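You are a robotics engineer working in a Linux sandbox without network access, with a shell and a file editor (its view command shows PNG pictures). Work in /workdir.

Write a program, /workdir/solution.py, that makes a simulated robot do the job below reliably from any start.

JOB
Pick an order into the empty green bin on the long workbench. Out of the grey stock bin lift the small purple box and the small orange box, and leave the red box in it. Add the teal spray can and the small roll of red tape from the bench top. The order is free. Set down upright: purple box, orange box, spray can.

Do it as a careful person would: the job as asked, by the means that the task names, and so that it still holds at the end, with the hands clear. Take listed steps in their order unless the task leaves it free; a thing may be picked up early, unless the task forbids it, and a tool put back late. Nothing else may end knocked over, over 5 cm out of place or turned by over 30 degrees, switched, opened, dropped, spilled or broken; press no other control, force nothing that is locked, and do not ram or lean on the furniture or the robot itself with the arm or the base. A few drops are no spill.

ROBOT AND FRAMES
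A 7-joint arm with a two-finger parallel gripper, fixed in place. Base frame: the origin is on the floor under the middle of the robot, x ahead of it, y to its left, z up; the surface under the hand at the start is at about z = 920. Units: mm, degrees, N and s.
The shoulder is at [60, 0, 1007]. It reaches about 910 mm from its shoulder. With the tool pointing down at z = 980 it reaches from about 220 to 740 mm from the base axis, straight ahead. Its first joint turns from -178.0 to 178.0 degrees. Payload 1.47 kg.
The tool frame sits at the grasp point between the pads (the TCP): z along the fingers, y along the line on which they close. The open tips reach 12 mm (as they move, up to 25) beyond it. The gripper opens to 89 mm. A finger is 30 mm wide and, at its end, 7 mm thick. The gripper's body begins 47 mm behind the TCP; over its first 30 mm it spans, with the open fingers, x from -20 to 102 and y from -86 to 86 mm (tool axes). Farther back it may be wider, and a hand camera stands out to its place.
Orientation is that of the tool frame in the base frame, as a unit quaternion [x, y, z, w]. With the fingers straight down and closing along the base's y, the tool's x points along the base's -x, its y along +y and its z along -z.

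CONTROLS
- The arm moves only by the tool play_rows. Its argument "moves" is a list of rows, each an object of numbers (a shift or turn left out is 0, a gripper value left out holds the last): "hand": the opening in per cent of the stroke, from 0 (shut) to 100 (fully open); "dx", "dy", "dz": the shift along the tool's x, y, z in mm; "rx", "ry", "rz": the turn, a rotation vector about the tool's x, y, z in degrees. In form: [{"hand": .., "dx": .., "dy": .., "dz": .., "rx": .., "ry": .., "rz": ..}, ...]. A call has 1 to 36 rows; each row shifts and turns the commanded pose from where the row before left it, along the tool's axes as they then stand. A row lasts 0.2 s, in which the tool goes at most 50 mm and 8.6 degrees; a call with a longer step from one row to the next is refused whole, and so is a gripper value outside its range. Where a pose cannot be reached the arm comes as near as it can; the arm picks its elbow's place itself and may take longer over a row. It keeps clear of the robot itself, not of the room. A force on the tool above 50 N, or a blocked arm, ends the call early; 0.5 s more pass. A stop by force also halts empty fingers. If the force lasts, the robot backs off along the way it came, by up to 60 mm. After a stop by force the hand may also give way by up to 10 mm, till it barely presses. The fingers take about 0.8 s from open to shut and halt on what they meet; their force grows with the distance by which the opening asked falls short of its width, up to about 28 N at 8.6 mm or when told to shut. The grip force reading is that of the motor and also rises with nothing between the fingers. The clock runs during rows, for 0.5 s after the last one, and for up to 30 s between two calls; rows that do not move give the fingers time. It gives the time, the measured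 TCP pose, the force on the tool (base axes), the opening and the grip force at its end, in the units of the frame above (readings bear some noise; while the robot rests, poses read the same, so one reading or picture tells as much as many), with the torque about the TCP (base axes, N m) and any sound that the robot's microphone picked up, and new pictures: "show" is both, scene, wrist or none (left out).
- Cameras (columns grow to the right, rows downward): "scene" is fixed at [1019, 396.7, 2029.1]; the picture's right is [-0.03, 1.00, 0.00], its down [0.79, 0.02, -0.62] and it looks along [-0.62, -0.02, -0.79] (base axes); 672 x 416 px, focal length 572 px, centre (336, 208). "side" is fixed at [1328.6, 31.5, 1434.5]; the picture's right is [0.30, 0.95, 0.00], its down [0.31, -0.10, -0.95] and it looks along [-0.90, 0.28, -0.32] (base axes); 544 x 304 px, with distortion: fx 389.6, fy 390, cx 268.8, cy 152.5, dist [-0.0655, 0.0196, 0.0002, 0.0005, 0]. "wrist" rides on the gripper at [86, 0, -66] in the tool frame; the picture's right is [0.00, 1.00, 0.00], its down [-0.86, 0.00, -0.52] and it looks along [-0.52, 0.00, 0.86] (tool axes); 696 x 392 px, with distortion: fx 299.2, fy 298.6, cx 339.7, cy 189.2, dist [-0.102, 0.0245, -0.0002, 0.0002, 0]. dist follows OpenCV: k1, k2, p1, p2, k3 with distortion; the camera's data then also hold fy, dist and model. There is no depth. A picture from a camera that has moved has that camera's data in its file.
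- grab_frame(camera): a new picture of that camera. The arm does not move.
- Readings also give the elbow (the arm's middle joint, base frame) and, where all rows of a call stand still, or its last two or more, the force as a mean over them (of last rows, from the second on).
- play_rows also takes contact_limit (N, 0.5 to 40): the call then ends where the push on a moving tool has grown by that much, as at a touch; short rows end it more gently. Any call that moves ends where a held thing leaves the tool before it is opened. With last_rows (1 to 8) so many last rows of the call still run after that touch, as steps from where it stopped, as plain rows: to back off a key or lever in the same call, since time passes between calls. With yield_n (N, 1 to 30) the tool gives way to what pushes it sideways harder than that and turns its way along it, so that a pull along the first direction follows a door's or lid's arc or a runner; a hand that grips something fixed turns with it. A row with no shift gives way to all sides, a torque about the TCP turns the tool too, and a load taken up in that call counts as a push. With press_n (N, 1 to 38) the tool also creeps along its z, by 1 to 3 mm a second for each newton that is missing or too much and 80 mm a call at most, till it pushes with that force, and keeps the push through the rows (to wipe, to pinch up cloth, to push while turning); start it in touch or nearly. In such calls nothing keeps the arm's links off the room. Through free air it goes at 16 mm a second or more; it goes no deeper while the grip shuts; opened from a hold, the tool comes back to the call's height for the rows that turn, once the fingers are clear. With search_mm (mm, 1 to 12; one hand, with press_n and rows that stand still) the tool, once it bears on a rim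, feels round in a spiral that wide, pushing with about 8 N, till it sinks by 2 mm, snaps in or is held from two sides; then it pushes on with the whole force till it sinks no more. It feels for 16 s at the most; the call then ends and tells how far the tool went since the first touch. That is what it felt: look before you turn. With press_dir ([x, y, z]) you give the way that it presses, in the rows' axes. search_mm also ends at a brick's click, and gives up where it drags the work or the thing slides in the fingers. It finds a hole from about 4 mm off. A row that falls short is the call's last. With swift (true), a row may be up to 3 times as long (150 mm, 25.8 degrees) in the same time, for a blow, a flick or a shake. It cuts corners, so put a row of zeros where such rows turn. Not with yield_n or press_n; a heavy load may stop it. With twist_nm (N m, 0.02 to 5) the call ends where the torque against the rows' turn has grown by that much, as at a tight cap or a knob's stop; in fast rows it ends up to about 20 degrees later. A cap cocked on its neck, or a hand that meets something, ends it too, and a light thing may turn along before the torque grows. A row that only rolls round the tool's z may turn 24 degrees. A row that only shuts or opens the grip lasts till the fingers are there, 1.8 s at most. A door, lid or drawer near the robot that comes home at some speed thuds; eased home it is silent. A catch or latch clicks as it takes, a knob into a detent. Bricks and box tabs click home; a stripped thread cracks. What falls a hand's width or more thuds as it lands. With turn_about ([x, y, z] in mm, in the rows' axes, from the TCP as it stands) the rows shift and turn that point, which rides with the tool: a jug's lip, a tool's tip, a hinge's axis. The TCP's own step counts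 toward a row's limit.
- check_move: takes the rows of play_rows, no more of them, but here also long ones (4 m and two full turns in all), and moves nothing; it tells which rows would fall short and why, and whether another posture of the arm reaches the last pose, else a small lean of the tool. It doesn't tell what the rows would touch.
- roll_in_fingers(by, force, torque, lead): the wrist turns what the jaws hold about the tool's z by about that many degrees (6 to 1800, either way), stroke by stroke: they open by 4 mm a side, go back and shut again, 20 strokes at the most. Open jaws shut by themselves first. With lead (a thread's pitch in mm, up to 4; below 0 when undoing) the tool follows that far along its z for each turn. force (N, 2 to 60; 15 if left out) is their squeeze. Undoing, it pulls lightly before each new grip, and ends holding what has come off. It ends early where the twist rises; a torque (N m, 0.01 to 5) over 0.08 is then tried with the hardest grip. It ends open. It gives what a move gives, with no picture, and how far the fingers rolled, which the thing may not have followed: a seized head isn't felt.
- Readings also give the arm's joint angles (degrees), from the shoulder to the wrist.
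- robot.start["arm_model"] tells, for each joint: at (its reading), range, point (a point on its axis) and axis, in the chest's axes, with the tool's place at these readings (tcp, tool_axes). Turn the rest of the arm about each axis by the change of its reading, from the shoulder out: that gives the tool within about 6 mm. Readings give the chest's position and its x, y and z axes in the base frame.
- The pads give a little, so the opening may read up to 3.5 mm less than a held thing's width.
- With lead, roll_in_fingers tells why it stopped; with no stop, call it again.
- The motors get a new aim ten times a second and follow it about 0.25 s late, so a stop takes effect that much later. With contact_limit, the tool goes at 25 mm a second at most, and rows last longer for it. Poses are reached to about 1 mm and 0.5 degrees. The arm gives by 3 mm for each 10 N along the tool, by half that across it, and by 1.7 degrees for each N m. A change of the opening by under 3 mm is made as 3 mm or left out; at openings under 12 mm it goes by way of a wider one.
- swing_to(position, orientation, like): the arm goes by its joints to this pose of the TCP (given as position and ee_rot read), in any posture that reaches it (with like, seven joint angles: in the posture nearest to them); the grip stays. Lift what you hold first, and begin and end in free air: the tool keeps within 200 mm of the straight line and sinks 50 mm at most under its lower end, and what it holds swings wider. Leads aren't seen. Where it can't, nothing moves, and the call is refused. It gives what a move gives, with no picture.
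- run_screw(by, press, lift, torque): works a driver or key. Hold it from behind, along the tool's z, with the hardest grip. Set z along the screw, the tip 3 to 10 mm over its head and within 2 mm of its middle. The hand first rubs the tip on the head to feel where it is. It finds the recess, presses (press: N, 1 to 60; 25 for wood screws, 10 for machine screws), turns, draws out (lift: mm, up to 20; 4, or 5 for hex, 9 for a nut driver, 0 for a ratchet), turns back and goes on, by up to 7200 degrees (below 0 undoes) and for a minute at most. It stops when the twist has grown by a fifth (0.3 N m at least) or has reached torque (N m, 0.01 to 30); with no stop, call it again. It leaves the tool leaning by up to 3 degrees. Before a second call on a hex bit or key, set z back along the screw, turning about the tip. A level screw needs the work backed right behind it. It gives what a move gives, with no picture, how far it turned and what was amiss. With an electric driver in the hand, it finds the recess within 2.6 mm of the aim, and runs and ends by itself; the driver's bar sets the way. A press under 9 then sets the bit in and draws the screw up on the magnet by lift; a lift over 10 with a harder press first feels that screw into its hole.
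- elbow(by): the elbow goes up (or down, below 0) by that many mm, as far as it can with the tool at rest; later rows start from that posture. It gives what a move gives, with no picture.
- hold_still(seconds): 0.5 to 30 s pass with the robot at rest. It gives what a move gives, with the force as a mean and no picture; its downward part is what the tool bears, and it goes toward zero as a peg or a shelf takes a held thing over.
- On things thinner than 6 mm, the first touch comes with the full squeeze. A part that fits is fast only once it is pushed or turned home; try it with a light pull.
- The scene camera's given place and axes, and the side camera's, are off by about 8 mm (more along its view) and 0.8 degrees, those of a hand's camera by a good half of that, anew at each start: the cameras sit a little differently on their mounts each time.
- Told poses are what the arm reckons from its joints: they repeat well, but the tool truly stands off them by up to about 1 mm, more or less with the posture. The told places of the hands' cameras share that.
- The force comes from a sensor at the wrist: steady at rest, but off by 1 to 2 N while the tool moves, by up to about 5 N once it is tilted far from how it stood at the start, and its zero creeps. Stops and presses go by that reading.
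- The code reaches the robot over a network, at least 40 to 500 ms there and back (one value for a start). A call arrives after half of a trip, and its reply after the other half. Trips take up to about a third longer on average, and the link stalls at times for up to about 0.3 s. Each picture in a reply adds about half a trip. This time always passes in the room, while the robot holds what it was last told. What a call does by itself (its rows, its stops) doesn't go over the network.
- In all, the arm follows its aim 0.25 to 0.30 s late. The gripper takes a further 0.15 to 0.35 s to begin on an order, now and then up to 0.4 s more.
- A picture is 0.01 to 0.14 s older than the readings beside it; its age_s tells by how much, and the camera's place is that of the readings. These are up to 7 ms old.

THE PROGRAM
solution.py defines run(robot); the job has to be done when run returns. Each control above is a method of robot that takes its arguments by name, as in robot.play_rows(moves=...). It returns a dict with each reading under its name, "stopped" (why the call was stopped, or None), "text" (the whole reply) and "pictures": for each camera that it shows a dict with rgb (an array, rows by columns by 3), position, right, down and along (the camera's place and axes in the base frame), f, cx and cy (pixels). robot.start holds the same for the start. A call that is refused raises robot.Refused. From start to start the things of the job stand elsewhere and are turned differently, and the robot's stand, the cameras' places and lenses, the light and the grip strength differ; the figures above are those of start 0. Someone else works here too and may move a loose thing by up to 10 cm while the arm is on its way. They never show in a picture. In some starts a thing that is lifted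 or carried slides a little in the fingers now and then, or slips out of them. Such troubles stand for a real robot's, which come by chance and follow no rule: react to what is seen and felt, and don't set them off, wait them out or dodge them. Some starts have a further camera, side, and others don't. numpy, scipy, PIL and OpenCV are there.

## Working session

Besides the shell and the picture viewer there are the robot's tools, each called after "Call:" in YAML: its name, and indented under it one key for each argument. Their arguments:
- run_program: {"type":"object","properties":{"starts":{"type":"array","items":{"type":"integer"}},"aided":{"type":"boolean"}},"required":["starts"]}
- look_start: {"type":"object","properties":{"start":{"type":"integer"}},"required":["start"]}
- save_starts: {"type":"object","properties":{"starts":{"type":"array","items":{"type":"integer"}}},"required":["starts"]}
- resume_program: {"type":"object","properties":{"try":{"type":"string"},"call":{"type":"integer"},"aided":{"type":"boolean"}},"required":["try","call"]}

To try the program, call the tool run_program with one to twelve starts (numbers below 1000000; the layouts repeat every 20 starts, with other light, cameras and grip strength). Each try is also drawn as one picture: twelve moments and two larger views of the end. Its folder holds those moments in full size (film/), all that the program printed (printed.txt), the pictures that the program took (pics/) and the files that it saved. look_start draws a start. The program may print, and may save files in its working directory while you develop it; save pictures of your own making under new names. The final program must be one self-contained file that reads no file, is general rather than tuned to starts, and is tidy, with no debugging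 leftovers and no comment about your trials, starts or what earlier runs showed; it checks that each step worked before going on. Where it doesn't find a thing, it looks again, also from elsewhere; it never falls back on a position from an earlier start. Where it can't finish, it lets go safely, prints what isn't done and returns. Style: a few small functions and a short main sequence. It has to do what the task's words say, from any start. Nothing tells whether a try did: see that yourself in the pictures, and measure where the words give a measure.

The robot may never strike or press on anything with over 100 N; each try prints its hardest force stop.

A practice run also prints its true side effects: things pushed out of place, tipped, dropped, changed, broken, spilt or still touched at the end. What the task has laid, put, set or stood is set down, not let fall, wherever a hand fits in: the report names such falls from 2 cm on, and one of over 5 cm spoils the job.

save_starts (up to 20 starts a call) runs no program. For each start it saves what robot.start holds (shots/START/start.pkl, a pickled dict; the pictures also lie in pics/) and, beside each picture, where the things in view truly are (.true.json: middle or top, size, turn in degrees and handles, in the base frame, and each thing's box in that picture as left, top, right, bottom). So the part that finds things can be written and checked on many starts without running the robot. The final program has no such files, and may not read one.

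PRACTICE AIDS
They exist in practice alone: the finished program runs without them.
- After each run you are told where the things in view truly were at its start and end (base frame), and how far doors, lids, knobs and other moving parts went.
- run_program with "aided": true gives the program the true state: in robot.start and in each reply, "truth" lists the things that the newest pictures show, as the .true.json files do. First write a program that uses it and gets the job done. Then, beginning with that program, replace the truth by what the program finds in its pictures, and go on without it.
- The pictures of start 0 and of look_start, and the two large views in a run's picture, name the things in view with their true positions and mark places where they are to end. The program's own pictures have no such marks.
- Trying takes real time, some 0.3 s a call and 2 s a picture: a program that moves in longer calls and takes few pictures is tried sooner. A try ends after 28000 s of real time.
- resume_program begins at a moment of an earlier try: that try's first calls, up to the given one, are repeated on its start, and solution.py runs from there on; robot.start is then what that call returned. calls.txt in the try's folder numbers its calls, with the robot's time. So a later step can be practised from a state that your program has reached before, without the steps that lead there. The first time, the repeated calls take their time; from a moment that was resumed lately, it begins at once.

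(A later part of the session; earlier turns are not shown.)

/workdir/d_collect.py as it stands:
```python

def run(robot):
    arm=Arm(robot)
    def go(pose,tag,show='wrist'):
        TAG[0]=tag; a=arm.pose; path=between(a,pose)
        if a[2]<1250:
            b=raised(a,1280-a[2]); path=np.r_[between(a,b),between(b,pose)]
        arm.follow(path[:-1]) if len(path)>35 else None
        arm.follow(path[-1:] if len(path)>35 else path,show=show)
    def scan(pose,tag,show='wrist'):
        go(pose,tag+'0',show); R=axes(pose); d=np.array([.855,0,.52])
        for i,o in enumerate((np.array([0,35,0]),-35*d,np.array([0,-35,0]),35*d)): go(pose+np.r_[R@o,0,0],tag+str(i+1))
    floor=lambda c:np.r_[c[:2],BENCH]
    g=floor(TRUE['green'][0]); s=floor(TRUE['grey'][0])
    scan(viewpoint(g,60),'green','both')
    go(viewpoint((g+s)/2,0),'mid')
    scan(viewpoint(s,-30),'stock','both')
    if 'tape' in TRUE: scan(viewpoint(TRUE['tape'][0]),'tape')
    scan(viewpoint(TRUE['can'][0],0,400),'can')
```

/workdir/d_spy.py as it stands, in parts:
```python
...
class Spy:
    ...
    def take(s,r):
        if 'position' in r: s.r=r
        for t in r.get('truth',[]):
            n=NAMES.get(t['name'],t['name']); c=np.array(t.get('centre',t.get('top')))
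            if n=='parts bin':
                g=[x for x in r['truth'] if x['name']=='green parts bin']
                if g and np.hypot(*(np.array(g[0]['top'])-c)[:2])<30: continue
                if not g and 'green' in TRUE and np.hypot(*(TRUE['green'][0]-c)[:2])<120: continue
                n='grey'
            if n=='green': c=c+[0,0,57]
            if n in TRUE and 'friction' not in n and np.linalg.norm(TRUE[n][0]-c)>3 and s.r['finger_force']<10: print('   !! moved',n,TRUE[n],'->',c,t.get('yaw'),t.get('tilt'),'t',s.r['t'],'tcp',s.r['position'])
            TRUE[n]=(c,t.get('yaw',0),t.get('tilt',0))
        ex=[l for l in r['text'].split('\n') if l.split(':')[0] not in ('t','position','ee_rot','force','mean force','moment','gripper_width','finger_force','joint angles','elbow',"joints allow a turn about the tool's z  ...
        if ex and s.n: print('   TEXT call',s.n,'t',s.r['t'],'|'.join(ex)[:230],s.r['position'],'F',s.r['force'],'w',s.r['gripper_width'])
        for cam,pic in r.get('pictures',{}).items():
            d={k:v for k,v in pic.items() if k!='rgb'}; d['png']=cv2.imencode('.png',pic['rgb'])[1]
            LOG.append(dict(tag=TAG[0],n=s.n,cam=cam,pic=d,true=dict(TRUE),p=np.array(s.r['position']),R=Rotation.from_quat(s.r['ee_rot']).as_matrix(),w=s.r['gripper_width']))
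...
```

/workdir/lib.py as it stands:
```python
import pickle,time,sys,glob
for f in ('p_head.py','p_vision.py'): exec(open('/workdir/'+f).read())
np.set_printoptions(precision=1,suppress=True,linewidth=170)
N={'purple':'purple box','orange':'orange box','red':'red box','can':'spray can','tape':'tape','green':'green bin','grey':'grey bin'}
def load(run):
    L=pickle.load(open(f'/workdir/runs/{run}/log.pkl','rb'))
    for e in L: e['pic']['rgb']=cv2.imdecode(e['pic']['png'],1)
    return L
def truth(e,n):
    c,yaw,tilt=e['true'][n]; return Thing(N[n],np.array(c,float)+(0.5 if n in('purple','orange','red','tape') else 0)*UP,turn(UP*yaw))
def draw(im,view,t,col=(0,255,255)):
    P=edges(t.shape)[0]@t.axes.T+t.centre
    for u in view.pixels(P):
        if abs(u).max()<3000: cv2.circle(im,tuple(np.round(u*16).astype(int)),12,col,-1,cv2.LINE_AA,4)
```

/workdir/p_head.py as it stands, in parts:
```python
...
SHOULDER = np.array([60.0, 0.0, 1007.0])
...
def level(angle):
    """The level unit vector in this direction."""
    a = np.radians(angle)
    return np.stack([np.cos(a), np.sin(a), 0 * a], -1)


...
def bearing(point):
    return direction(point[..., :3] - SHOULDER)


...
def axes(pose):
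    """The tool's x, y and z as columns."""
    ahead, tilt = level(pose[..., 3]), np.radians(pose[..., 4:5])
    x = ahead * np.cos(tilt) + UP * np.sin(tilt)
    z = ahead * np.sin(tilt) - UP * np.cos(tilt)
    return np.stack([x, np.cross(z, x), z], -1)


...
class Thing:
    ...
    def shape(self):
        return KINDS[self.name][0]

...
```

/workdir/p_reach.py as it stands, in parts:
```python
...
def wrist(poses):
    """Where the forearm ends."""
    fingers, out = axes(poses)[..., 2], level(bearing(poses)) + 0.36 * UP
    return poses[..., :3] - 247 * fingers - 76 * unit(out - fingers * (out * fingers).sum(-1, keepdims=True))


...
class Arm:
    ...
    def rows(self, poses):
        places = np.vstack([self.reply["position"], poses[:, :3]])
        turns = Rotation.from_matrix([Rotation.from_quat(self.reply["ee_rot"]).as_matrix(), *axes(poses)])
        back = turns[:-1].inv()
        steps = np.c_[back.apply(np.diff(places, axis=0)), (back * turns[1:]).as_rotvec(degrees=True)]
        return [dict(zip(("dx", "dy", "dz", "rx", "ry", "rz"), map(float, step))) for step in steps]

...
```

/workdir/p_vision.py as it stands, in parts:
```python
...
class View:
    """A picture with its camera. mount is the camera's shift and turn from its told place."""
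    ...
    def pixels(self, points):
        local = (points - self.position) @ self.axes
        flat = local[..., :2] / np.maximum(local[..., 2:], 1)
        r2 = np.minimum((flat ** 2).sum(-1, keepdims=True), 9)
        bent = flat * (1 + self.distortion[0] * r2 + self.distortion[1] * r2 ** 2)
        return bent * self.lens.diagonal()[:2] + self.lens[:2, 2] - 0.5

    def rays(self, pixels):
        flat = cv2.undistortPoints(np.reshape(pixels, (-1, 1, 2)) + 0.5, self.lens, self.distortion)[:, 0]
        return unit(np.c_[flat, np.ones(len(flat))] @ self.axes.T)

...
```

Call:
run_program:
  starts: [51,52,53,54,55,56,57,58,59]
  aided: true

```text
start 51: the program ran to its end; ended at 45 s after 21 calls; force stops 0; side effects: none; picture: runs/010_start51/film.png
truly, at the start (base frame, mm): rivets box middle [99.0, 566.0, 965.0], turned -135.0 degrees; green parts bin top [406.0, 158.0, 923.0], turned -137.0 degrees; wall anchors box middle [0.0, 665.0, 965.0], turned -135.0 degrees; starting fluid spray can middle [462.0, 491.0, 1020.0], turned -5.0 degrees; electrical tape roll middle [105.0, 397.0, 929.0], turned 173.0 degrees; parts bin middle [406.0, 158.0, 980.0], turned -137.0 degrees; parts bin middle [78.0, 643.0, 980.0], turned -135.0 degrees; roofing nails box middle [113.0, 679.0, 965.0], turned -135.0 degrees; duct tape roll middle [352.0, 776.0, 1211.0], turned -45.0 degrees; friction tape roll middle [385.0, 809.0, 1211.0], turned -45.0 degrees
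truly, at the end (base frame, mm): rivets box middle [99.0, 566.0, 965.0], turned -135.0 degrees; green parts bin top [406.0, 158.0, 923.0], turned -137.0 degrees; wall anchors box middle [0.0, 665.0, 965.0], turned -135.0 degrees; starting fluid spray can middle [462.0, 491.0, 1020.0], turned -5.0 degrees; electrical tape roll middle [105.0, 397.0, 929.0], turned 173.0 degrees; parts bin middle [406.0, 158.0, 980.0], turned -137.0 degrees; duct tape roll middle [352.0, 776.0, 1211.0], turned -45.0 degrees

start 52: the program ran to its end; ended at 40 s after 21 calls; force stops 0; side effects: none; picture: runs/010_start52/film.png
truly, at the start (base frame, mm): rivets box middle [134.0, 530.0, 965.0], turned -135.0 degrees; green parts bin top [389.0, 290.0, 923.0], turned -135.0 degrees; wall anchors box middle [35.0, 629.0, 965.0], turned -135.0 degrees; starting fluid spray can middle [461.0, 516.0, 1020.0], turned 8.0 degrees; electrical tape roll middle [140.0, 363.0, 929.0], turned 60.0 degrees; parts bin middle [389.0, 290.0, 980.0], turned -135.0 degrees; parts bin middle [113.0, 608.0, 980.0], turned -135.0 degrees; roofing nails box middle [148.0, 643.0, 965.0], turned -135.0 degrees
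truly, at the end (base frame, mm): rivets box middle [134.0, 530.0, 965.0], turned -135.0 degrees; green parts bin top [389.0, 290.0, 923.0], turned -135.0 degrees; wall anchors box middle [35.0, 629.0, 965.0], turned -135.0 degrees; starting fluid spray can middle [461.0, 516.0, 1020.0], turned 8.0 degrees; electrical tape roll middle [140.0, 363.0, 929.0], turned 60.0 degrees; parts bin middle [389.0, 290.0, 980.0], turned -135.0 degrees; duct tape roll middle [387.0, 741.0, 1211.0], turned -45.0 degrees; friction tape roll middle [420.0, 774.0, 1211.0], turned -45.0 degrees

start 53: the program ran to its end; ended at 42 s after 21 calls; force stops 0; side effects: none; picture: runs/010_start53/film.png
truly, at the start (base frame, mm): rivets box middle [170.0, 495.0, 965.0], turned -135.0 degrees; green parts bin top [483.0, 96.0, 923.0], turned 53.0 degrees; wall anchors box middle [71.0, 594.0, 965.0], turned -135.0 degrees; starting fluid spray can middle [452.0, 487.0, 1020.0], turned 157.0 degrees; electrical tape roll middle [303.0, 402.0, 929.0], turned 51.0 degrees; parts bin middle [148.0, 573.0, 980.0], turned -135.0 degrees; parts bin middle [483.0, 96.0, 980.0], turned 53.0 degrees; roofing nails box middle [184.0, 608.0, 965.0], turned -135.0 degrees; duct tape roll middle [423.0, 706.0, 1211.0], turned -45.0 degrees
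truly, at the end (base frame, mm): rivets box middle [170.0, 495.0, 965.0], turned -135.0 degrees; green parts bin top [483.0, 96.0, 923.0], turned 53.0 degrees; wall anchors box middle [71.0, 594.0, 965.0], turned -135.0 degrees; starting fluid spray can middle [452.0, 487.0, 1020.0], turned 157.0 degrees; electrical tape roll middle [303.0, 402.0, 929.0], turned 51.0 degrees; duct tape roll middle [423.0, 706.0, 1211.0], turned -45.0 degrees; friction tape roll middle [455.0, 738.0, 1211.0], turned -45.0 degrees; parts bin middle [483.0, 96.0, 980.0], turned 53.0 degrees

start 54: the program crashed; ended at 0 s after 0 calls; force stops 0; side effects: none; picture: runs/010_start54/film.png
truly, at the start (base frame, mm): rivets box middle [99.0, 495.0, 965.0], turned -135.0 degrees; green parts bin top [334.0, 275.0, 923.0], turned -61.0 degrees; wall anchors box middle [0.0, 594.0, 965.0], turned -135.0 degrees; starting fluid spray can middle [663.0, 301.0, 1020.0], turned -119.0 degrees; electrical tape roll middle [84.0, 316.0, 929.0], turned -35.0 degrees; parts bin middle [334.0, 275.0, 980.0], turned -61.0 degrees; flat file middle [703.0, 158.0, 930.0], turned -45.0 degrees; marking spray can middle [676.0, 434.0, 1020.0], turned 39.0 degrees; spirit level middle [691.0, 54.0, 946.0], turned -41.0 degrees; lubricant spray can middle [744.0, 373.0, 1020.0], turned -83.0 degrees
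truly, at the end (base frame, mm): rivets box middle [99.0, 495.0, 965.0], turned -135.0 degrees; green parts bin top [334.0, 275.0, 923.0], turned -61.0 degrees; wall anchors box middle [0.0, 594.0, 965.0], turned -135.0 degrees; starting fluid spray can middle [663.0, 301.0, 1020.0], turned -119.0 degrees; electrical tape roll middle [84.0, 316.0, 929.0], turned -35.0 degrees; parts bin middle [334.0, 275.0, 980.0], turned -61.0 degrees; flat file middle [703.0, 158.0, 930.0], turned -45.0 degrees; marking spray can middle [676.0, 434.0, 1020.0], turned 39.0 degrees; spirit level middle [691.0, 54.0, 946.0], turned -41.0 degrees; lubricant spray can middle [744.0, 373.0, 1020.0], turned -83.0 degrees
Traceback (most recent call last):
KeyError: 'grey'
Traceback (most recent call last):
  File "solution.py", line 458, in run
    try: _run(Spy(robot))
         ~~~~^^^^^^^^^^^^
  File "solution.py", line 413, in run
    g=floor(TRUE['green'][0]); s=floor(TRUE['grey'][0])
                                       ~~~~^^^^^^^^
KeyError: 'grey'

start 55: the program ran to its end; ended at 49 s after 21 calls; force stops 0; side effects: none; picture: runs/010_start55/film.png
truly, at the start (base frame, mm): rivets box middle [205.0, 460.0, 965.0], turned -135.0 degrees; green parts bin top [489.0, 266.0, 923.0], turned 120.0 degrees; wall anchors box middle [106.0, 559.0, 965.0], turned -135.0 degrees; starting fluid spray can middle [720.0, 461.0, 1020.0], turned 68.0 degrees; electrical tape roll middle [206.0, 275.0, 929.0], turned 162.0 degrees; parts bin middle [184.0, 537.0, 980.0], turned -135.0 degrees; roofing nails box middle [219.0, 573.0, 965.0], turned -135.0 degrees
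truly, at the end (base frame, mm): rivets box middle [205.0, 460.0, 965.0], turned -135.0 degrees; green parts bin top [489.0, 266.0, 923.0], turned 120.0 degrees; wall anchors box middle [106.0, 559.0, 965.0], turned -135.0 degrees; starting fluid spray can middle [720.0, 461.0, 1020.0], turned 68.0 degrees; electrical tape roll middle [206.0, 275.0, 929.0], turned 162.0 degrees; parts bin middle [489.0, 266.0, 980.0], turned 120.0 degrees; duct tape roll middle [458.0, 670.0, 1211.0], turned -45.0 degrees; friction tape roll middle [491.0, 703.0, 1211.0], turned -45.0 degrees

start 56: the program crashed; ended at 0 s after 0 calls; force stops 0; side effects: none; picture: runs/010_start56/film.png
truly, at the start (base frame, mm): rivets box middle [134.0, 460.0, 965.0], turned -135.0 degrees; green parts bin top [389.0, 219.0, 923.0], turned -135.0 degrees; wall anchors box middle [35.0, 559.0, 965.0], turned -135.0 degrees; starting fluid spray can middle [530.0, 354.0, 1020.0], turned 55.0 degrees; electrical tape roll middle [152.0, 235.0, 929.0], turned 45.0 degrees; parts bin middle [389.0, 219.0, 980.0], turned -135.0 degrees
truly, at the end (base frame, mm): rivets box middle [134.0, 460.0, 965.0], turned -135.0 degrees; green parts bin top [389.0, 219.0, 923.0], turned -135.0 degrees; wall anchors box middle [35.0, 559.0, 965.0], turned -135.0 degrees; starting fluid spray can middle [530.0, 354.0, 1020.0], turned 55.0 degrees; electrical tape roll middle [152.0, 235.0, 929.0], turned 45.0 degrees; parts bin middle [389.0, 219.0, 980.0], turned -135.0 degrees
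Traceback (most recent call last):
KeyError: 'grey'
Traceback (most recent call last):
  File "solution.py", line 458, in run
    try: _run(Spy(robot))
         ~~~~^^^^^^^^^^^^
  File "solution.py", line 413, in run
    g=floor(TRUE['green'][0]); s=floor(TRUE['grey'][0])
                                       ~~~~^^^^^^^^
KeyError: 'grey'

start 57: the program ran to its end; ended at 40 s after 21 calls; force stops 0; side effects: none; picture: runs/010_start57/film.png
truly, at the start (base frame, mm): rivets box middle [99.0, 566.0, 965.0], turned -135.0 degrees; green parts bin top [279.0, 349.0, 923.0], turned -46.0 degrees; wall anchors box middle [0.0, 665.0, 965.0], turned -135.0 degrees; starting fluid spray can middle [419.0, 545.0, 1020.0], turned -161.0 degrees; electrical tape roll middle [37.0, 423.0, 929.0], turned -126.0 degrees; parts bin middle [279.0, 349.0, 980.0], turned -46.0 degrees; parts bin middle [78.0, 643.0, 980.0], turned -135.0 degrees; roofing nails box middle [113.0, 679.0, 965.0], turned -135.0 degrees; duct tape roll middle [352.0, 776.0, 1211.0], turned -45.0 degrees
truly, at the end (base frame, mm): rivets box middle [99.0, 566.0, 965.0], turned -135.0 degrees; green parts bin top [279.0, 349.0, 923.0], turned -46.0 degrees; wall anchors box middle [0.0, 665.0, 965.0], turned -135.0 degrees; starting fluid spray can middle [419.0, 545.0, 1020.0], turned -161.0 degrees; electrical tape roll middle [37.0, 423.0, 929.0], turned -126.0 degrees; parts bin middle [279.0, 349.0, 980.0], turned -46.0 degrees; duct tape roll middle [352.0, 776.0, 1211.0], turned -45.0 degrees; friction tape roll middle [385.0, 809.0, 1211.0], turned -45.0 degrees

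start 58: the program crashed; ended at 0 s after 0 calls; force stops 0; side effects: none; picture: runs/010_start58/film.png
truly, at the start (base frame, mm): rivets box middle [134.0, 530.0, 965.0], turned -135.0 degrees; green parts bin top [392.0, 262.0, 923.0], turned 154.0 degrees; wall anchors box middle [35.0, 629.0, 965.0], turned -135.0 degrees; starting fluid spray can middle [632.0, 423.0, 1020.0], turned 133.0 degrees; electrical tape roll middle [195.0, 396.0, 929.0], turned -168.0 degrees; parts bin middle [392.0, 262.0, 980.0], turned 154.0 degrees; flat file middle [739.0, 193.0, 930.0], turned -45.0 degrees; marking spray can middle [711.0, 469.0, 1020.0], turned 39.0 degrees
truly, at the end (base frame, mm): rivets box middle [134.0, 530.0, 965.0], turned -135.0 degrees; green parts bin top [392.0, 262.0, 923.0], turned 154.0 degrees; wall anchors box middle [35.0, 629.0, 965.0], turned -135.0 degrees; starting fluid spray can middle [632.0, 423.0, 1020.0], turned 133.0 degrees; electrical tape roll middle [195.0, 396.0, 929.0], turned -168.0 degrees; parts bin middle [392.0, 262.0, 980.0], turned 154.0 degrees; flat file middle [739.0, 193.0, 930.0], turned -45.0 degrees; marking spray can middle [711.0, 469.0, 1020.0], turned 39.0 degrees
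Traceback (most recent call last):
KeyError: 'grey'
Traceback (most recent call last):
  File "solution.py", line 458, in run
    try: _run(Spy(robot))
         ~~~~^^^^^^^^^^^^
  File "solution.py", line 413, in run
    g=floor(TRUE['green'][0]); s=floor(TRUE['grey'][0])
                                       ~~~~^^^^^^^^
KeyError: 'grey'

start 59: the program crashed; ended at 0 s after 0 calls; force stops 0; side effects: none; picture: runs/010_start59/film.png
truly, at the start (base frame, mm): rivets box middle [134.0, 601.0, 965.0], turned -135.0 degrees; green parts bin top [349.0, 377.0, 923.0], turned -40.0 degrees; wall anchors box middle [35.0, 700.0, 965.0], turned -135.0 degrees; starting fluid spray can middle [633.0, 472.0, 1020.0], turned 50.0 degrees; electrical tape roll middle [244.0, 494.0, 929.0], turned 136.0 degrees; parts bin middle [349.0, 377.0, 980.0], turned -40.0 degrees
truly, at the end (base frame, mm): rivets box middle [134.0, 601.0, 965.0], turned -135.0 degrees; green parts bin top [349.0, 377.0, 923.0], turned -40.0 degrees; wall anchors box middle [35.0, 700.0, 965.0], turned -135.0 degrees; starting fluid spray can middle [633.0, 472.0, 1020.0], turned 50.0 degrees; electrical tape roll middle [244.0, 494.0, 929.0], turned 136.0 degrees; parts bin middle [349.0, 377.0, 980.0], turned -40.0 degrees
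Traceback (most recent call last):
KeyError: 'grey'
Traceback (most recent call last):
  File "solution.py", line 458, in run
    try: _run(Spy(robot))
         ~~~~^^^^^^^^^^^^
  File "solution.py", line 413, in run
    g=floor(TRUE['green'][0]); s=floor(TRUE['grey'][0])
                                       ~~~~^^^^^^^^
KeyError: 'grey'
```

```bash
cd /workdir && python3 - <<'E'
s=open('d_collect.py').read()
s=s.replace("g=floor(TRUE['green'][0]); s=floor(TRUE['grey'][0])","g=floor(TRUE.get('green',[np.array([353.,260,0])])[0]); s=floor((TRUE['purple'][0]+TRUE['orange'][0])/2)")
open('d_collect.py','w').write(s)
E
cat p_head.py p_vision.py p_reach.py d_collect.py d_spy.py > solution.py; for s in 40 43 44 47 48 50; do rm -r runs/009_start$s; done; for s in 54 56 58 59; do rm -r runs/010_start$s; done
```

```text
(no output)
```

Call:
run_program:
  starts: [40,43,44,47,48,50,54,56,58,59]
  aided: true

```text
start 40: the program ran to its end; ended at 41 s after 21 calls; force stops 0; side effects: none; picture: runs/011_start40/film.png
truly, at the start (base frame, mm): rivets box middle [134.0, 601.0, 965.0], turned -135.0 degrees; green parts bin top [340.0, 282.0, 923.0], turned -124.0 degrees; wall anchors box middle [35.0, 700.0, 965.0], turned -135.0 degrees; starting fluid spray can middle [555.0, 486.0, 1020.0], turned 88.0 degrees; electrical tape roll middle [307.0, 575.0, 929.0], turned -69.0 degrees; parts bin middle [340.0, 282.0, 980.0], turned -124.0 degrees
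truly, at the end (base frame, mm): rivets box middle [134.0, 601.0, 965.0], turned -135.0 degrees; green parts bin top [340.0, 282.0, 923.0], turned -124.0 degrees; wall anchors box middle [35.0, 700.0, 965.0], turned -135.0 degrees; starting fluid spray can middle [555.0, 486.0, 1020.0], turned 88.0 degrees; electrical tape roll middle [307.0, 575.0, 929.0], turned -69.0 degrees; parts bin middle [340.0, 282.0, 980.0], turned -124.0 degrees

start 43: the program ran to its end; ended at 18 s after 21 calls; force stops 0; side effects: none; picture: runs/011_start43/film.png
truly, at the start (base frame, mm): rivets box middle [134.0, 601.0, 965.0], turned -135.0 degrees; green parts bin top [389.0, 361.0, 923.0], turned -135.0 degrees; wall anchors box middle [35.0, 700.0, 965.0], turned -135.0 degrees; starting fluid spray can middle [431.0, 533.0, 1020.0], turned -129.0 degrees; electrical tape roll middle [150.0, 424.0, 929.0], turned 56.0 degrees
truly, at the end (base frame, mm): rivets box middle [134.0, 601.0, 965.0], turned -135.0 degrees; green parts bin top [389.0, 361.0, 923.0], turned -135.0 degrees; wall anchors box middle [35.0, 700.0, 965.0], turned -135.0 degrees; starting fluid spray can middle [431.0, 533.0, 1020.0], turned -129.0 degrees; electrical tape roll middle [150.0, 424.0, 929.0], turned 56.0 degrees

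start 44: the program ran to its end; ended at 45 s after 21 calls; force stops 0; side effects: none; picture: runs/011_start44/film.png
truly, at the start (base frame, mm): rivets box middle [99.0, 566.0, 965.0], turned -135.0 degrees; wall anchors box middle [0.0, 665.0, 965.0], turned -135.0 degrees; starting fluid spray can middle [432.0, 504.0, 1020.0], turned 130.0 degrees; electrical tape roll middle [-12.0, 474.0, 929.0], turned 29.0 degrees; parts bin middle [78.0, 643.0, 980.0], turned -135.0 degrees; roofing nails box middle [113.0, 679.0, 965.0], turned -135.0 degrees; parts bin middle [353.0, 260.0, 980.0], turned -40.0 degrees
truly, at the end (base frame, mm): rivets box middle [99.0, 566.0, 965.0], turned -135.0 degrees; green parts bin top [353.0, 260.0, 923.0], turned -40.0 degrees; wall anchors box middle [0.0, 665.0, 965.0], turned -135.0 degrees; starting fluid spray can middle [432.0, 504.0, 1020.0], turned 130.0 degrees; electrical tape roll middle [-12.0, 474.0, 929.0], turned 29.0 degrees; parts bin middle [353.0, 260.0, 980.0], turned -40.0 degrees; duct tape roll middle [352.0, 776.0, 1211.0], turned -45.0 degrees

start 47: the program ran to its end; ended at 40 s after 21 calls; force stops 0; side effects: none; picture: runs/011_start47/film.png
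truly, at the start (base frame, mm): rivets box middle [134.0, 601.0, 965.0], turned -135.0 degrees; green parts bin top [406.0, 262.0, 923.0], turned 44.0 degrees; wall anchors box middle [35.0, 700.0, 965.0], turned -135.0 degrees; starting fluid spray can middle [574.0, 472.0, 1020.0], turned 54.0 degrees; electrical tape roll middle [312.0, 530.0, 929.0], turned 36.0 degrees; parts bin middle [406.0, 262.0, 980.0], turned 44.0 degrees
truly, at the end (base frame, mm): rivets box middle [134.0, 601.0, 965.0], turned -135.0 degrees; green parts bin top [406.0, 262.0, 923.0], turned 44.0 degrees; wall anchors box middle [35.0, 700.0, 965.0], turned -135.0 degrees; starting fluid spray can middle [574.0, 472.0, 1020.0], turned 54.0 degrees; electrical tape roll middle [312.0, 530.0, 929.0], turned 36.0 degrees; parts bin middle [406.0, 262.0, 980.0], turned 44.0 degrees

start 48: the program ran to its end; ended at 44 s after 21 calls; force stops 0; side effects: none; picture: runs/011_start48/film.png
truly, at the start (base frame, mm): rivets box middle [170.0, 566.0, 965.0], turned -135.0 degrees; green parts bin top [468.0, 427.0, 923.0], turned 50.0 degrees; wall anchors box middle [71.0, 665.0, 965.0], turned -135.0 degrees; starting fluid spray can middle [734.0, 371.0, 1020.0], turned 57.0 degrees; electrical tape roll middle [175.0, 367.0, 929.0], turned 122.0 degrees; parts bin middle [468.0, 427.0, 980.0], turned 50.0 degrees
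truly, at the end (base frame, mm): rivets box middle [170.0, 566.0, 965.0], turned -135.0 degrees; green parts bin top [468.0, 427.0, 923.0], turned 50.0 degrees; wall anchors box middle [71.0, 665.0, 965.0], turned -135.0 degrees; starting fluid spray can middle [734.0, 371.0, 1020.0], turned 57.0 degrees; electrical tape roll middle [175.0, 367.0, 929.0], turned 122.0 degrees; parts bin middle [468.0, 427.0, 980.0], turned 50.0 degrees

start 50: the program ran to its end; ended at 47 s after 21 calls; force stops 0; side effects: none; picture: runs/011_start50/film.png
truly, at the start (base frame, mm): rivets box middle [99.0, 495.0, 965.0], turned -135.0 degrees; green parts bin top [381.0, 234.0, 923.0], turned 149.0 degrees; wall anchors box middle [0.0, 594.0, 965.0], turned -135.0 degrees; starting fluid spray can middle [466.0, 489.0, 1020.0], turned -24.0 degrees; electrical tape roll middle [-4.0, 420.0, 929.0], turned 139.0 degrees; parts bin middle [381.0, 234.0, 980.0], turned 149.0 degrees; spirit level middle [691.0, 54.0, 946.0], turned -41.0 degrees
truly, at the end (base frame, mm): rivets box middle [99.0, 495.0, 965.0], turned -135.0 degrees; green parts bin top [381.0, 234.0, 923.0], turned 149.0 degrees; wall anchors box middle [0.0, 594.0, 965.0], turned -135.0 degrees; starting fluid spray can middle [466.0, 489.0, 1020.0], turned -24.0 degrees; electrical tape roll middle [-4.0, 420.0, 929.0], turned 139.0 degrees; parts bin middle [381.0, 234.0, 980.0], turned 149.0 degrees; duct tape roll middle [352.0, 706.0, 1211.0], turned -45.0 degrees; friction tape roll middle [385.0, 738.0, 1211.0], turned -45.0 degrees; emery cloth roll middle [417.0, 771.0, 1211.0], turned -45.0 degrees; marking spray can middle [676.0, 434.0, 1020.0], turned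 39.0 degrees; quart floor paint can middle [553.0, 585.0, 981.0], turned 21.0 degrees

start 54: the program ran to its end; ended at 46 s after 21 calls; force stops 0; side effects: none; picture: runs/011_start54/film.png
truly, at the start (base frame, mm): rivets box middle [99.0, 495.0, 965.0], turned -135.0 degrees; green parts bin top [334.0, 275.0, 923.0], turned -61.0 degrees; wall anchors box middle [0.0, 594.0, 965.0], turned -135.0 degrees; starting fluid spray can middle [663.0, 301.0, 1020.0], turned -119.0 degrees; electrical tape roll middle [84.0, 316.0, 929.0], turned -35.0 degrees; parts bin middle [334.0, 275.0, 980.0], turned -61.0 degrees; flat file middle [703.0, 158.0, 930.0], turned -45.0 degrees; marking spray can middle [676.0, 434.0, 1020.0], turned 39.0 degrees; spirit level middle [691.0, 54.0, 946.0], turned -41.0 degrees; lubricant spray can middle [744.0, 373.0, 1020.0], turned -83.0 degrees
truly, at the end (base frame, mm): rivets box middle [99.0, 495.0, 965.0], turned -135.0 degrees; green parts bin top [334.0, 275.0, 923.0], turned -61.0 degrees; wall anchors box middle [0.0, 594.0, 965.0], turned -135.0 degrees; starting fluid spray can middle [663.0, 301.0, 1020.0], turned -119.0 degrees; electrical tape roll middle [84.0, 316.0, 929.0], turned -35.0 degrees; parts bin middle [334.0, 275.0, 980.0], turned -61.0 degrees; marking spray can middle [676.0, 434.0, 1020.0], turned 39.0 degrees; flat file middle [703.0, 158.0, 930.0], turned -45.0 degrees; lubricant spray can middle [744.0, 373.0, 1020.0], turned -83.0 degrees; spirit level middle [691.0, 54.0, 946.0], turned -41.0 degrees

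start 56: the program ran to its end; ended at 44 s after 21 calls; force stops 0; side effects: none; picture: runs/011_start56/film.png
truly, at the start (base frame, mm): rivets box middle [134.0, 460.0, 965.0], turned -135.0 degrees; green parts bin top [389.0, 219.0, 923.0], turned -135.0 degrees; wall anchors box middle [35.0, 559.0, 965.0], turned -135.0 degrees; starting fluid spray can middle [530.0, 354.0, 1020.0], turned 55.0 degrees; electrical tape roll middle [152.0, 235.0, 929.0], turned 45.0 degrees; parts bin middle [389.0, 219.0, 980.0], turned -135.0 degrees
truly, at the end (base frame, mm): rivets box middle [134.0, 460.0, 965.0], turned -135.0 degrees; green parts bin top [389.0, 219.0, 923.0], turned -135.0 degrees; wall anchors box middle [35.0, 559.0, 965.0], turned -135.0 degrees; starting fluid spray can middle [530.0, 354.0, 1020.0], turned 55.0 degrees; electrical tape roll middle [152.0, 235.0, 929.0], turned 45.0 degrees; parts bin middle [389.0, 219.0, 980.0], turned -135.0 degrees; duct tape roll middle [387.0, 670.0, 1211.0], turned -45.0 degrees; marking spray can middle [711.0, 399.0, 1020.0], turned 39.0 degrees; friction tape roll middle [420.0, 703.0, 1211.0], turned -45.0 degrees

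start 58: the program ran to its end; ended at 40 s after 21 calls; force stops 0; side effects: none; picture: runs/011_start58/film.png
truly, at the start (base frame, mm): rivets box middle [134.0, 530.0, 965.0], turned -135.0 degrees; green parts bin top [392.0, 262.0, 923.0], turned 154.0 degrees; wall anchors box middle [35.0, 629.0, 965.0], turned -135.0 degrees; starting fluid spray can middle [632.0, 423.0, 1020.0], turned 133.0 degrees; electrical tape roll middle [195.0, 396.0, 929.0], turned -168.0 degrees; parts bin middle [392.0, 262.0, 980.0], turned 154.0 degrees; flat file middle [739.0, 193.0, 930.0], turned -45.0 degrees; marking spray can middle [711.0, 469.0, 1020.0], turned 39.0 degrees
truly, at the end (base frame, mm): rivets box middle [134.0, 530.0, 965.0], turned -135.0 degrees; green parts bin top [392.0, 262.0, 923.0], turned 154.0 degrees; wall anchors box middle [35.0, 629.0, 965.0], turned -135.0 degrees; starting fluid spray can middle [632.0, 423.0, 1020.0], turned 133.0 degrees; electrical tape roll middle [195.0, 396.0, 929.0], turned -168.0 degrees; parts bin middle [392.0, 262.0, 980.0], turned 154.0 degrees; marking spray can middle [711.0, 469.0, 1020.0], turned 39.0 degrees

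start 59: the program ran to its end; ended at 51 s after 21 calls; force stops 0; side effects: none; picture: runs/011_start59/film.png
truly, at the start (base frame, mm): rivets box middle [134.0, 601.0, 965.0], turned -135.0 degrees; green parts bin top [349.0, 377.0, 923.0], turned -40.0 degrees; wall anchors box middle [35.0, 700.0, 965.0], turned -135.0 degrees; starting fluid spray can middle [633.0, 472.0, 1020.0], turned 50.0 degrees; electrical tape roll middle [244.0, 494.0, 929.0], turned 136.0 degrees; parts bin middle [349.0, 377.0, 980.0], turned -40.0 degrees
truly, at the end (base frame, mm): rivets box middle [134.0, 601.0, 965.0], turned -135.0 degrees; green parts bin top [349.0, 377.0, 923.0], turned -40.0 degrees; wall anchors box middle [35.0, 700.0, 965.0], turned -135.0 degrees; starting fluid spray can middle [633.0, 472.0, 1020.0], turned 50.0 degrees; electrical tape roll middle [244.0, 494.0, 929.0], turned 136.0 degrees; parts bin middle [349.0, 377.0, 980.0], turned -40.0 degrees
```

```bash
cd /workdir; for f in runs/0{08,09,10,11}_*/out.txt; do n=$(grep -c TEXT $f); [ $n -gt 0 ] && echo $f $n; done; head -c 2500 runs/011_start43/out.txt; head -5 runs/011_start43/calls.txt | cut -c1-400
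```

```text
runs/010_start57/out.txt 2
runs/011_start43/out.txt 21
runs/011_start50/out.txt 1
runs/011_start54/out.txt 1
   TEXT call 1 t 0.8 out of reach, approached as far as the arm can: row 1 (row 1: the arm would meet the robot's body; short by 8.0 mm and 0.0 degrees) [-100.2, 379.2, 1241.6] F [-0.1, 0.2, -0.3] w 88.8
   TEXT call 2 t 1.7 out of reach, approached as far as the arm can: row 1 (row 1: the arm would meet the robot's body; short by 10.0 mm and 0.0 degrees)|the wrist leant on something, up to 4 N [-100.3, 379.2, 1241.6] F [0.2, -0.2, -0.3] w 88.8
   TEXT call 3 t 2.5 out of reach, approached as far as the arm can: row 1 (row 1: the arm would meet the robot's body; short by 10.0 mm and 0.0 degrees)|the wrist leant on something, up to 6 N [-100.3, 379.2, 1241.6] F [0.1, 0.1, -0.1] w 88.8
   TEXT call 4 t 3.4 out of reach, approached as far as the arm can: row 1 (row 1: the arm would meet the robot's body; short by 10.0 mm and 0.0 degrees)|the wrist leant on something, up to 8 N [-100.3, 379.2, 1241.6] F [0.2, 0.0, -0.1] w 88.8
   TEXT call 5 t 4.3 out of reach, approached as far as the arm can: row 1 (row 1: the arm would meet the robot's body; short by 10.0 mm and 0.0 degrees)|the wrist leant on something, up to 9 N [-100.3, 379.2, 1241.6] F [0.2, -0.1, -0.2] w 88.8
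   TEXT call 6 t 5.2 out of reach, approached as far as the arm can: row 1 (row 1: the arm would meet the robot's body; short by 10.0 mm and 0.0 degrees)|the wrist leant on something, up to 10 N [-100.3, 379.2, 1241.6] F [0.3, 0.0, -0.2] w 88.8
   TEXT call 7 t 6.0 out of reach, approached as far as the arm can: row 1 (row 1: the arm would meet the robot's body; short by 10.0 mm and 0.0 degrees)|the wrist leant on something, up to 11 N [-100.3, 379.2, 1241.6] F [0.2, 0.1, -0.1] w 88.8
   TEXT call 8 t 6.9 out of reach, approached as far as the arm can: row 1 (row 1: the arm would meet the robot's body; short by 10.0 mm and 0.0 degrees)|the wrist leant on something, up to 12 N [-100.3, 379.2, 1241.6] F [0.3, -0.1, -0.3] w 88.8
   TEXT call 9 t 7.7 out of reach, approached as far as the arm can: row 1 (row 1: the arm would meet the robot's body; short by 10.0 mm and 0.0 degrees)|the wrist leant on something, up to 12 N [-100.3, 379.2, 1241.6] F [0.1, -0.1, -0.3] w 88.8
   TEXT call 10 t 8.6 out of reach, approached as far as the arm can: row 1 (row 1: the arm would meet the robot's body; short by 10.0 mm and 0.0 degrees)|the wrist leant on something, up to 12 N [-100.3, 379.2, 1241.6] F [0.2, 0.1, -0.2] w 88.8
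   TEXT call 11 t 9.4 out of reach, approached as far as the arm can: row 1 (row 1: the ar1 0.8 s play_rows
2 1.7 s play_rows
3 2.5 s play_rows
4 3.4 s play_rows
5 4.3 s play_rows
```

```bash
cd /workdir && cat runs/010_start57/out.txt runs/011_start50/out.txt runs/011_start54/out.txt | cut -c1-330; python3 - <<'E'
import pickle,numpy as np
from lib import *
for s in range(60):
    d=pickle.load(open(f'shots/{s}/start.pkl','rb')); p=np.array(d['position'])
    if bearing(p)>90 or s in(43,57,50,54): print(s,p,'b',bearing(p).round(),d['joint angles'],d['elbow'])
m=d['arm_model']
for k in m: print(k,m[k])
E
```

```text
   TEXT call 14 t 27.4 out of reach, approached as far as the arm can: row 2 (row 2: the arm would meet the robot's body; short by 6.0 mm and 0.0 degrees) [52.9, 362.5, 1288.9] F [-0.2, 0.2, -0.2] w 88.8
   TEXT call 15 t 29.5 out of reach, approached as far as the arm can: row 3 (row 3: the arm would meet the robot's body; short by 18.0 mm and 0.0 degrees) [29.4, 372.6, 1289.6] F [0.1, 0.1, -0.1] w 88.8
cpu 1
   TEXT call 15 t 34.1 out of reach, approached as far as the arm can: row 1 (row 1: the arm would meet the robot's body; short by 12.0 mm and 0.0 degrees) [7.3, 346.2, 1288.8] F [-0.2, -0.4, -0.1] w 88.8
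cpu 1
   TEXT call 15 t 33.3 out of reach, approached as far as the arm can: row 1 (row 1: the arm would meet the robot's body; short by 9.0 mm and 0.0 degrees) [78.1, 261.9, 1293.4] F [0.3, 0.2, 0.0] w 88.7
cpu 1
9 [   1.   367.8 1218.1] b 99.0 [98.3, -13.3, 0.7, 88.8, 0.1, 104.4, -81.1] [62.0, -16.0, 1303.8]
10 [   0.2  436.4 1170.8] b 98.0 [96.5, -3.9, 1.3, 87.6, 0.1, 96.3, -82.3] [55.1, 32.1, 1303.1]
22 [ -41.   376.  1163.6] b 105.0 [104.6, -14.2, 0.3, 99.3, 0.1, 94.9, -75.0] [64.9, -21.1, 1303.9]
23 [  46.3  416.2 1189. ] b 92.0 [90.1, -7.3, 1.7, 88.0, 0.2, 99.3, -88.3] [58.0, 15.0, 1304.1]
32 [  25.2  390.9 1211. ] b 95.0 [94.7, -10.1, 0.3, 87.1, 0.0, 103.0, -85.0] [60.0, -0.1, 1305.0]
34 [  27.3  375.  1247.5] b 95.0 [89.1, -9.2, 4.8, 79.1, 0.8, 110.1, -85.9] [55.9, 5.0, 1304.9]
38 [ -12.7  393.8 1236.3] b 100.0 [96.9, -5.9, 3.2, 77.9, 0.3, 107.9, -79.8] [54.0, 22.0, 1304.0]
43 [-100.4  378.8 1241. ] b 113.0 [105.1, -2.6, 7.4, 73.3, 0.4, 109.6, -67.4] [43.0, 36.1, 1301.9]
44 [  43.6  388.8 1236.1] b 92.0 [93.1, -8.0, -0.6, 80.3, 0.0, 107.8, -87.6] [60.0, 10.9, 1303.9]
49 [  21.9  390.9 1194.6] b 96.0 [94.6, -11.4, 0.8, 91.3, 0.1, 100.2, -84.6] [60.2, -7.0, 1305.1]
50 [ 379.4   98.1 1263.6] b 17.0 [87.4, -26.0, -42.9, 80.7, -19.6, 117.6, -141.8] [90.9, -95.1, 1286.8]
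54 [ 390.7  213.6 1209.1] b 33.0 [48.0, -10.3, -12.7, 87.2, -2.4, 102.8, -145.0] [67.1, -9.0, 1304.1]
55 [  54.6  370.1 1222.6] b 91.0 [90.4, -13.2, 0.3, 87.9, 0.1, 105.3, -89.3] [60.1, -16.1, 1304.2]
57 [ 166.6  385.8 1161. ] b 75.0 [73.4, -12.4, 0.9, 98.1, 0.2, 94.2, -105.6] [55.9, -10.8, 1304.1]
at [61.76, -11.04, 0.94, 79.19, 0.25, 111.74, -117.32]
range [[-175.0, 175.0], [-116.0, 118.0], [-175.0, 175.0], [-3.0, 181.0], [-175.0, 175.0], [-95.0, 178.0], [-175.0, 175.0]]
point [[60.0, 0.0, 0.0], [60.0, 0.0, 0.0], [33.5, -49.4, 287.6], [57.1, -3.6, 297.6], [189.1, 253.5, 497.0], [189.1, 253.5, 497.0], [223.9, 321.3, 400.2]]
axis [[0.0, 0.0, 1.0], [-0.881, 0.4731, 0.0], [-0.0906, -0.1687, 0.9815], [-0.8885, 0.4588, -0.0032], [0.4248, 0.8252, 0.3721], [-0.8893, 0.4574, 0.0009], [0.0, 0.002, -1.0]]
slides [False, False, False, False, False, False, False]
tcp [223.9, 321.6, 250.4]
tool_axes [[-1.0, -0.0017, 0.0], [-0.0017, 1.0, 0.002], [0.0, 0.002, -1.0]]
```

View /workdir/runs/011_start43/film/11_18s.png

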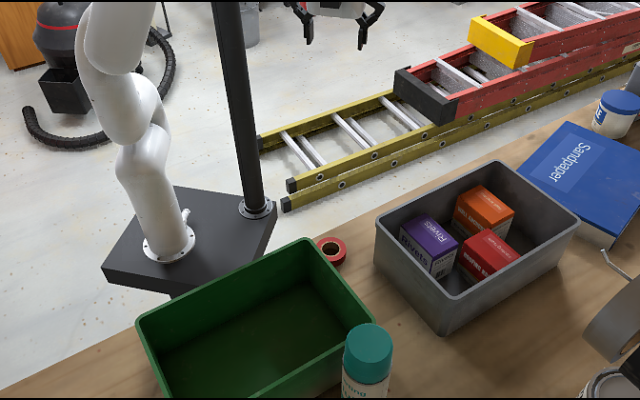

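```bash
cd /workdir && cat > t8.py <<'E'
from lib import *
ims=[]
for run in ('011_start43','009_start45','008_start2'):
    L=load(run)
    for cam in ('scene','side'):
        e=[e for e in L if e['cam']==cam]
        if not e: continue
        im=e[0]['pic']['rgb'].copy(); ims.append(cv2.resize(im,(672,416)))
        print(run,cam,e[0]['pic']['position'])
cv2.imwrite('v/s.png',np.vstack([np.hstack(ims[i:i+2]) for i in range(0,len(ims)-1,2)])[...,::-1])
E
python3 t8.py
```

```text
011_start43 scene [ 744.5  547.1 1699.2]
011_start43 side [ -69.8  383.2 1863.5]
009_start45 scene [ 878.5  213.7 1831. ]
009_start45 side [-215.3  957.1 1599.4]
008_start2 scene [ 953.5  199.6 1844.2]
008_start2 side [-492.2  751.5 1402.6]
```

View /workdir/v/s.png

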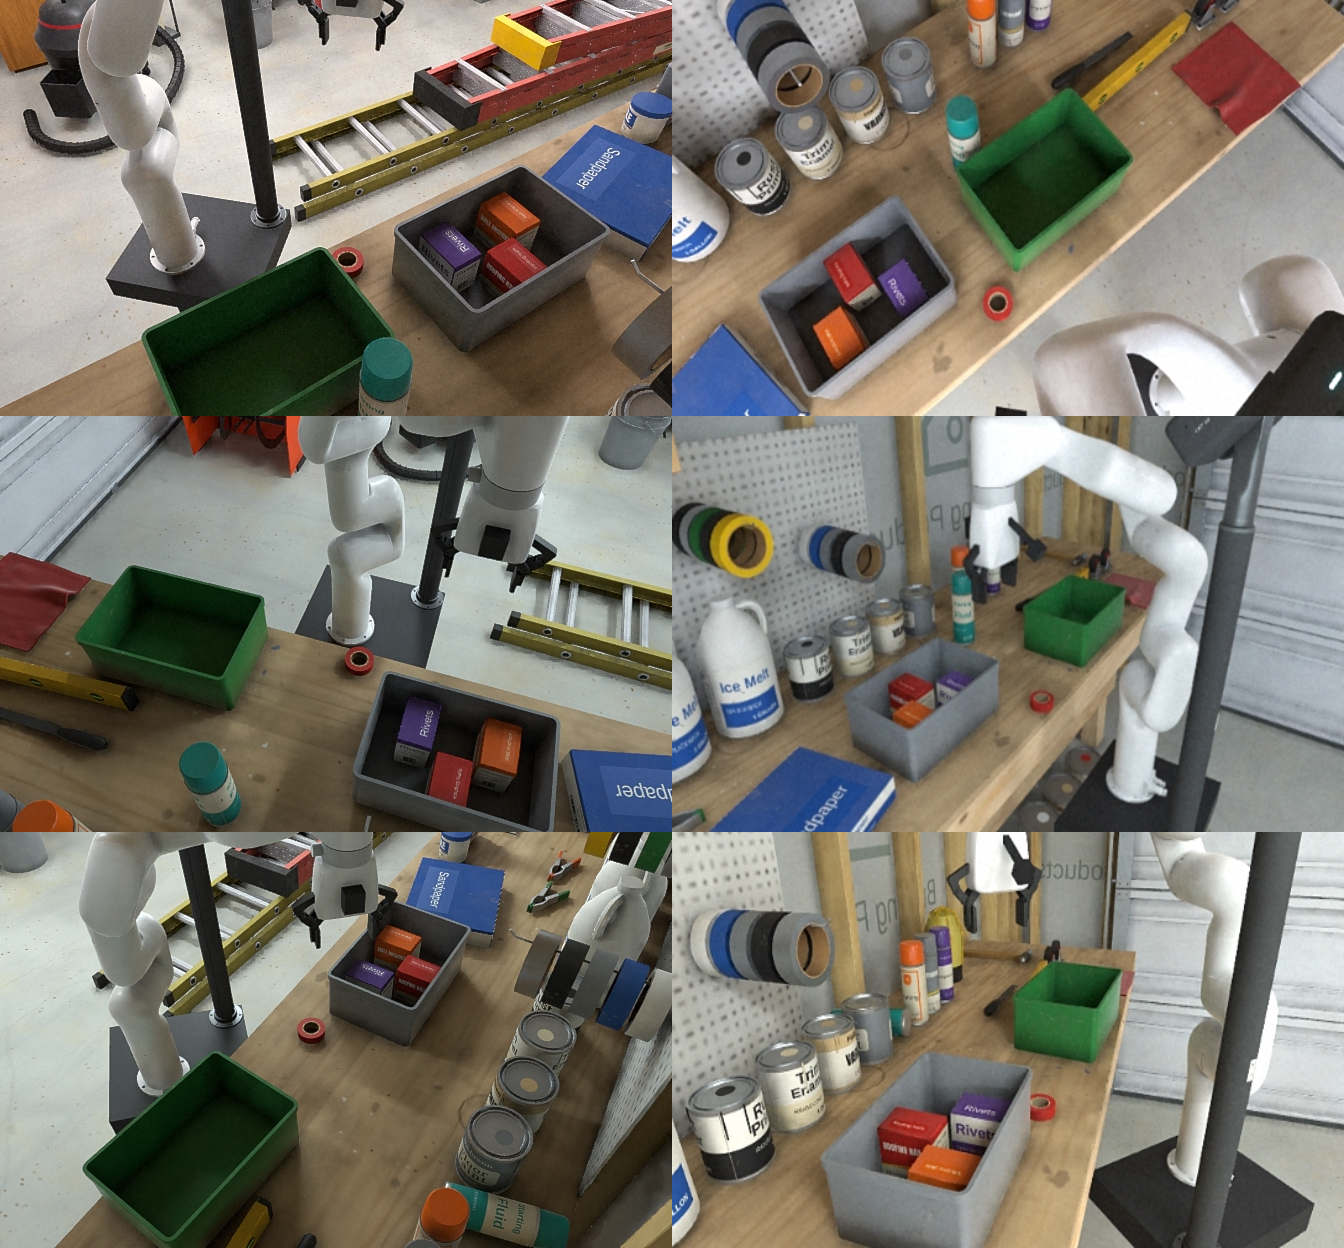

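```bash
cd /workdir && cat > t9.py <<'E'
from lib import *
def tri(obs):
    A=np.zeros((3,3));b=np.zeros(3)
    for v,px in obs:
        d=v.rays(np.array([px],float))[0]; P=np.eye(3)-np.outer(d,d); A+=P; b+=P@v.position
    return np.linalg.solve(A,b)
V={}
for run in ('011_start43','009_start45','008_start2'):
    L=load(run)
    for cam in ('scene','side'): V[run[-2:],cam]=View([e for e in L if e['cam']==cam][0]['pic'])
print('post foot',tri([(V['43','scene'],(267,215)),(V['45','scene'],(428,181)),(V['t2','scene'],(225,186))]))
print('arm foot',tri([(V['43','scene'],(178,253)),(V['45','scene'],(349,212))]))
# which start pictures show the head?
ims=[]
for s in range(60):
    d=pickle.load(open(f'shots/{s}/start.pkl','rb'))
    for cam in ('scene','side'):
        v=View(d['pictures'][cam]); p=np.array([-60,180,1640.]); u=v.pixels(p); h,w=v.rgb.shape[:2]
        if (p-v.position)@v.axes[:,2]>300 and 40<u[0]<w-40 and 25<u[1]<h-20:
            im=v.rgb.copy(); print(s,cam,v.position,u)
            for z in (1500,1600,1700):
                for y in (0,100,200,300):
                    for x in (-200,-100,0):
                        if x==-100: q=v.pixels(np.array([x,y,z],float)); cv2.circle(im,(int(q[0]),int(q[1])),2,(255,0,0),-1)
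            cv2.putText(im,f'{s}{cam}',(5,20),0,.6,(255,255,0),2); ims.append(cv2.resize(im,(544,304)))
while len(ims)%2 or not ims: ims.append(np.zeros((304,544,3),np.uint8))
cv2.imwrite('v/s.png',np.vstack([np.hstack(ims[i:i+2]) for i in range(0,min(len(ims),6),2)])[...,::-1])
E
python3 t9.py
cat > d_collect2.py <<'E'

def run(robot):
    import re
    arm=Arm(robot)
    for tilt,twist in ((0,0),(31,0),(55,0),(31,60),(31,-60)):
        for r in (260,340,420,500,580):
            line=f' t{tilt} tw{twist} r{r}:'
            for b in (30,50,70,85,100,115,130):
                def P(z): return np.r_[SHOULDER[:2]+r*level(b)[:2],z,b+twist,tilt]
                zs=np.arange(1100,1400,10.); mid=np.r_[SHOULDER[:2]+450*level(b)[:2],1100,b+twist,tilt]
                path=np.array([np.r_[SHOULDER[:2]+450*level(60)[:2],1150,100,0],mid]+[P(z) for z in zs])
                t=robot.robot.check_move(moves=arm.rows(path))['text']
                m=re.search(r'row (\d+): ([^;]*);',t)
                if m: k=int(m.group(1))-1; line+=f" b{b}:{path[k][2]:.0f}/{wrist(path[k])[2]:.0f}{'B' if 'body' in m.group(2) else 'r'}{'!' if k<2 else ''}"
                else: line+=f' b{b}:ok'
                if b==100 and r==340 and tilt==0: print('  ',t)
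            print(line)
E
cat p_head.py p_vision.py p_reach.py d_collect2.py d_spy.py > solution.py
```

```text
post foot [-95.6 163.1 732.2]
arm foot [ 39.1 -25.6 685.5]
38 side [  70.9  498.2 1941.8] [473.2 138.2]
```

Call:
run_program:
  starts: [40]
  aided: true

```text
start 40: the program ran to its end; ended at 19 s after 175 calls; force stops 0; side effects: none; picture: runs/012_start40/film.png
truly, at the start (base frame, mm): rivets box middle [134.0, 601.0, 965.0], turned -135.0 degrees; green parts bin top [340.0, 282.0, 923.0], turned -124.0 degrees; wall anchors box middle [35.0, 700.0, 965.0], turned -135.0 degrees; starting fluid spray can middle [555.0, 486.0, 1020.0], turned 88.0 degrees; electrical tape roll middle [307.0, 575.0, 929.0], turned -69.0 degrees; parts bin middle [340.0, 282.0, 980.0], turned -124.0 degrees
truly, at the end (base frame, mm): rivets box middle [134.0, 601.0, 965.0], turned -135.0 degrees; green parts bin top [340.0, 282.0, 923.0], turned -124.0 degrees; wall anchors box middle [35.0, 700.0, 965.0], turned -135.0 degrees; starting fluid spray can middle [555.0, 486.0, 1020.0], turned 88.0 degrees; electrical tape roll middle [307.0, 575.0, 929.0], turned -69.0 degrees; parts bin middle [340.0, 282.0, 980.0], turned -124.0 degrees
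```

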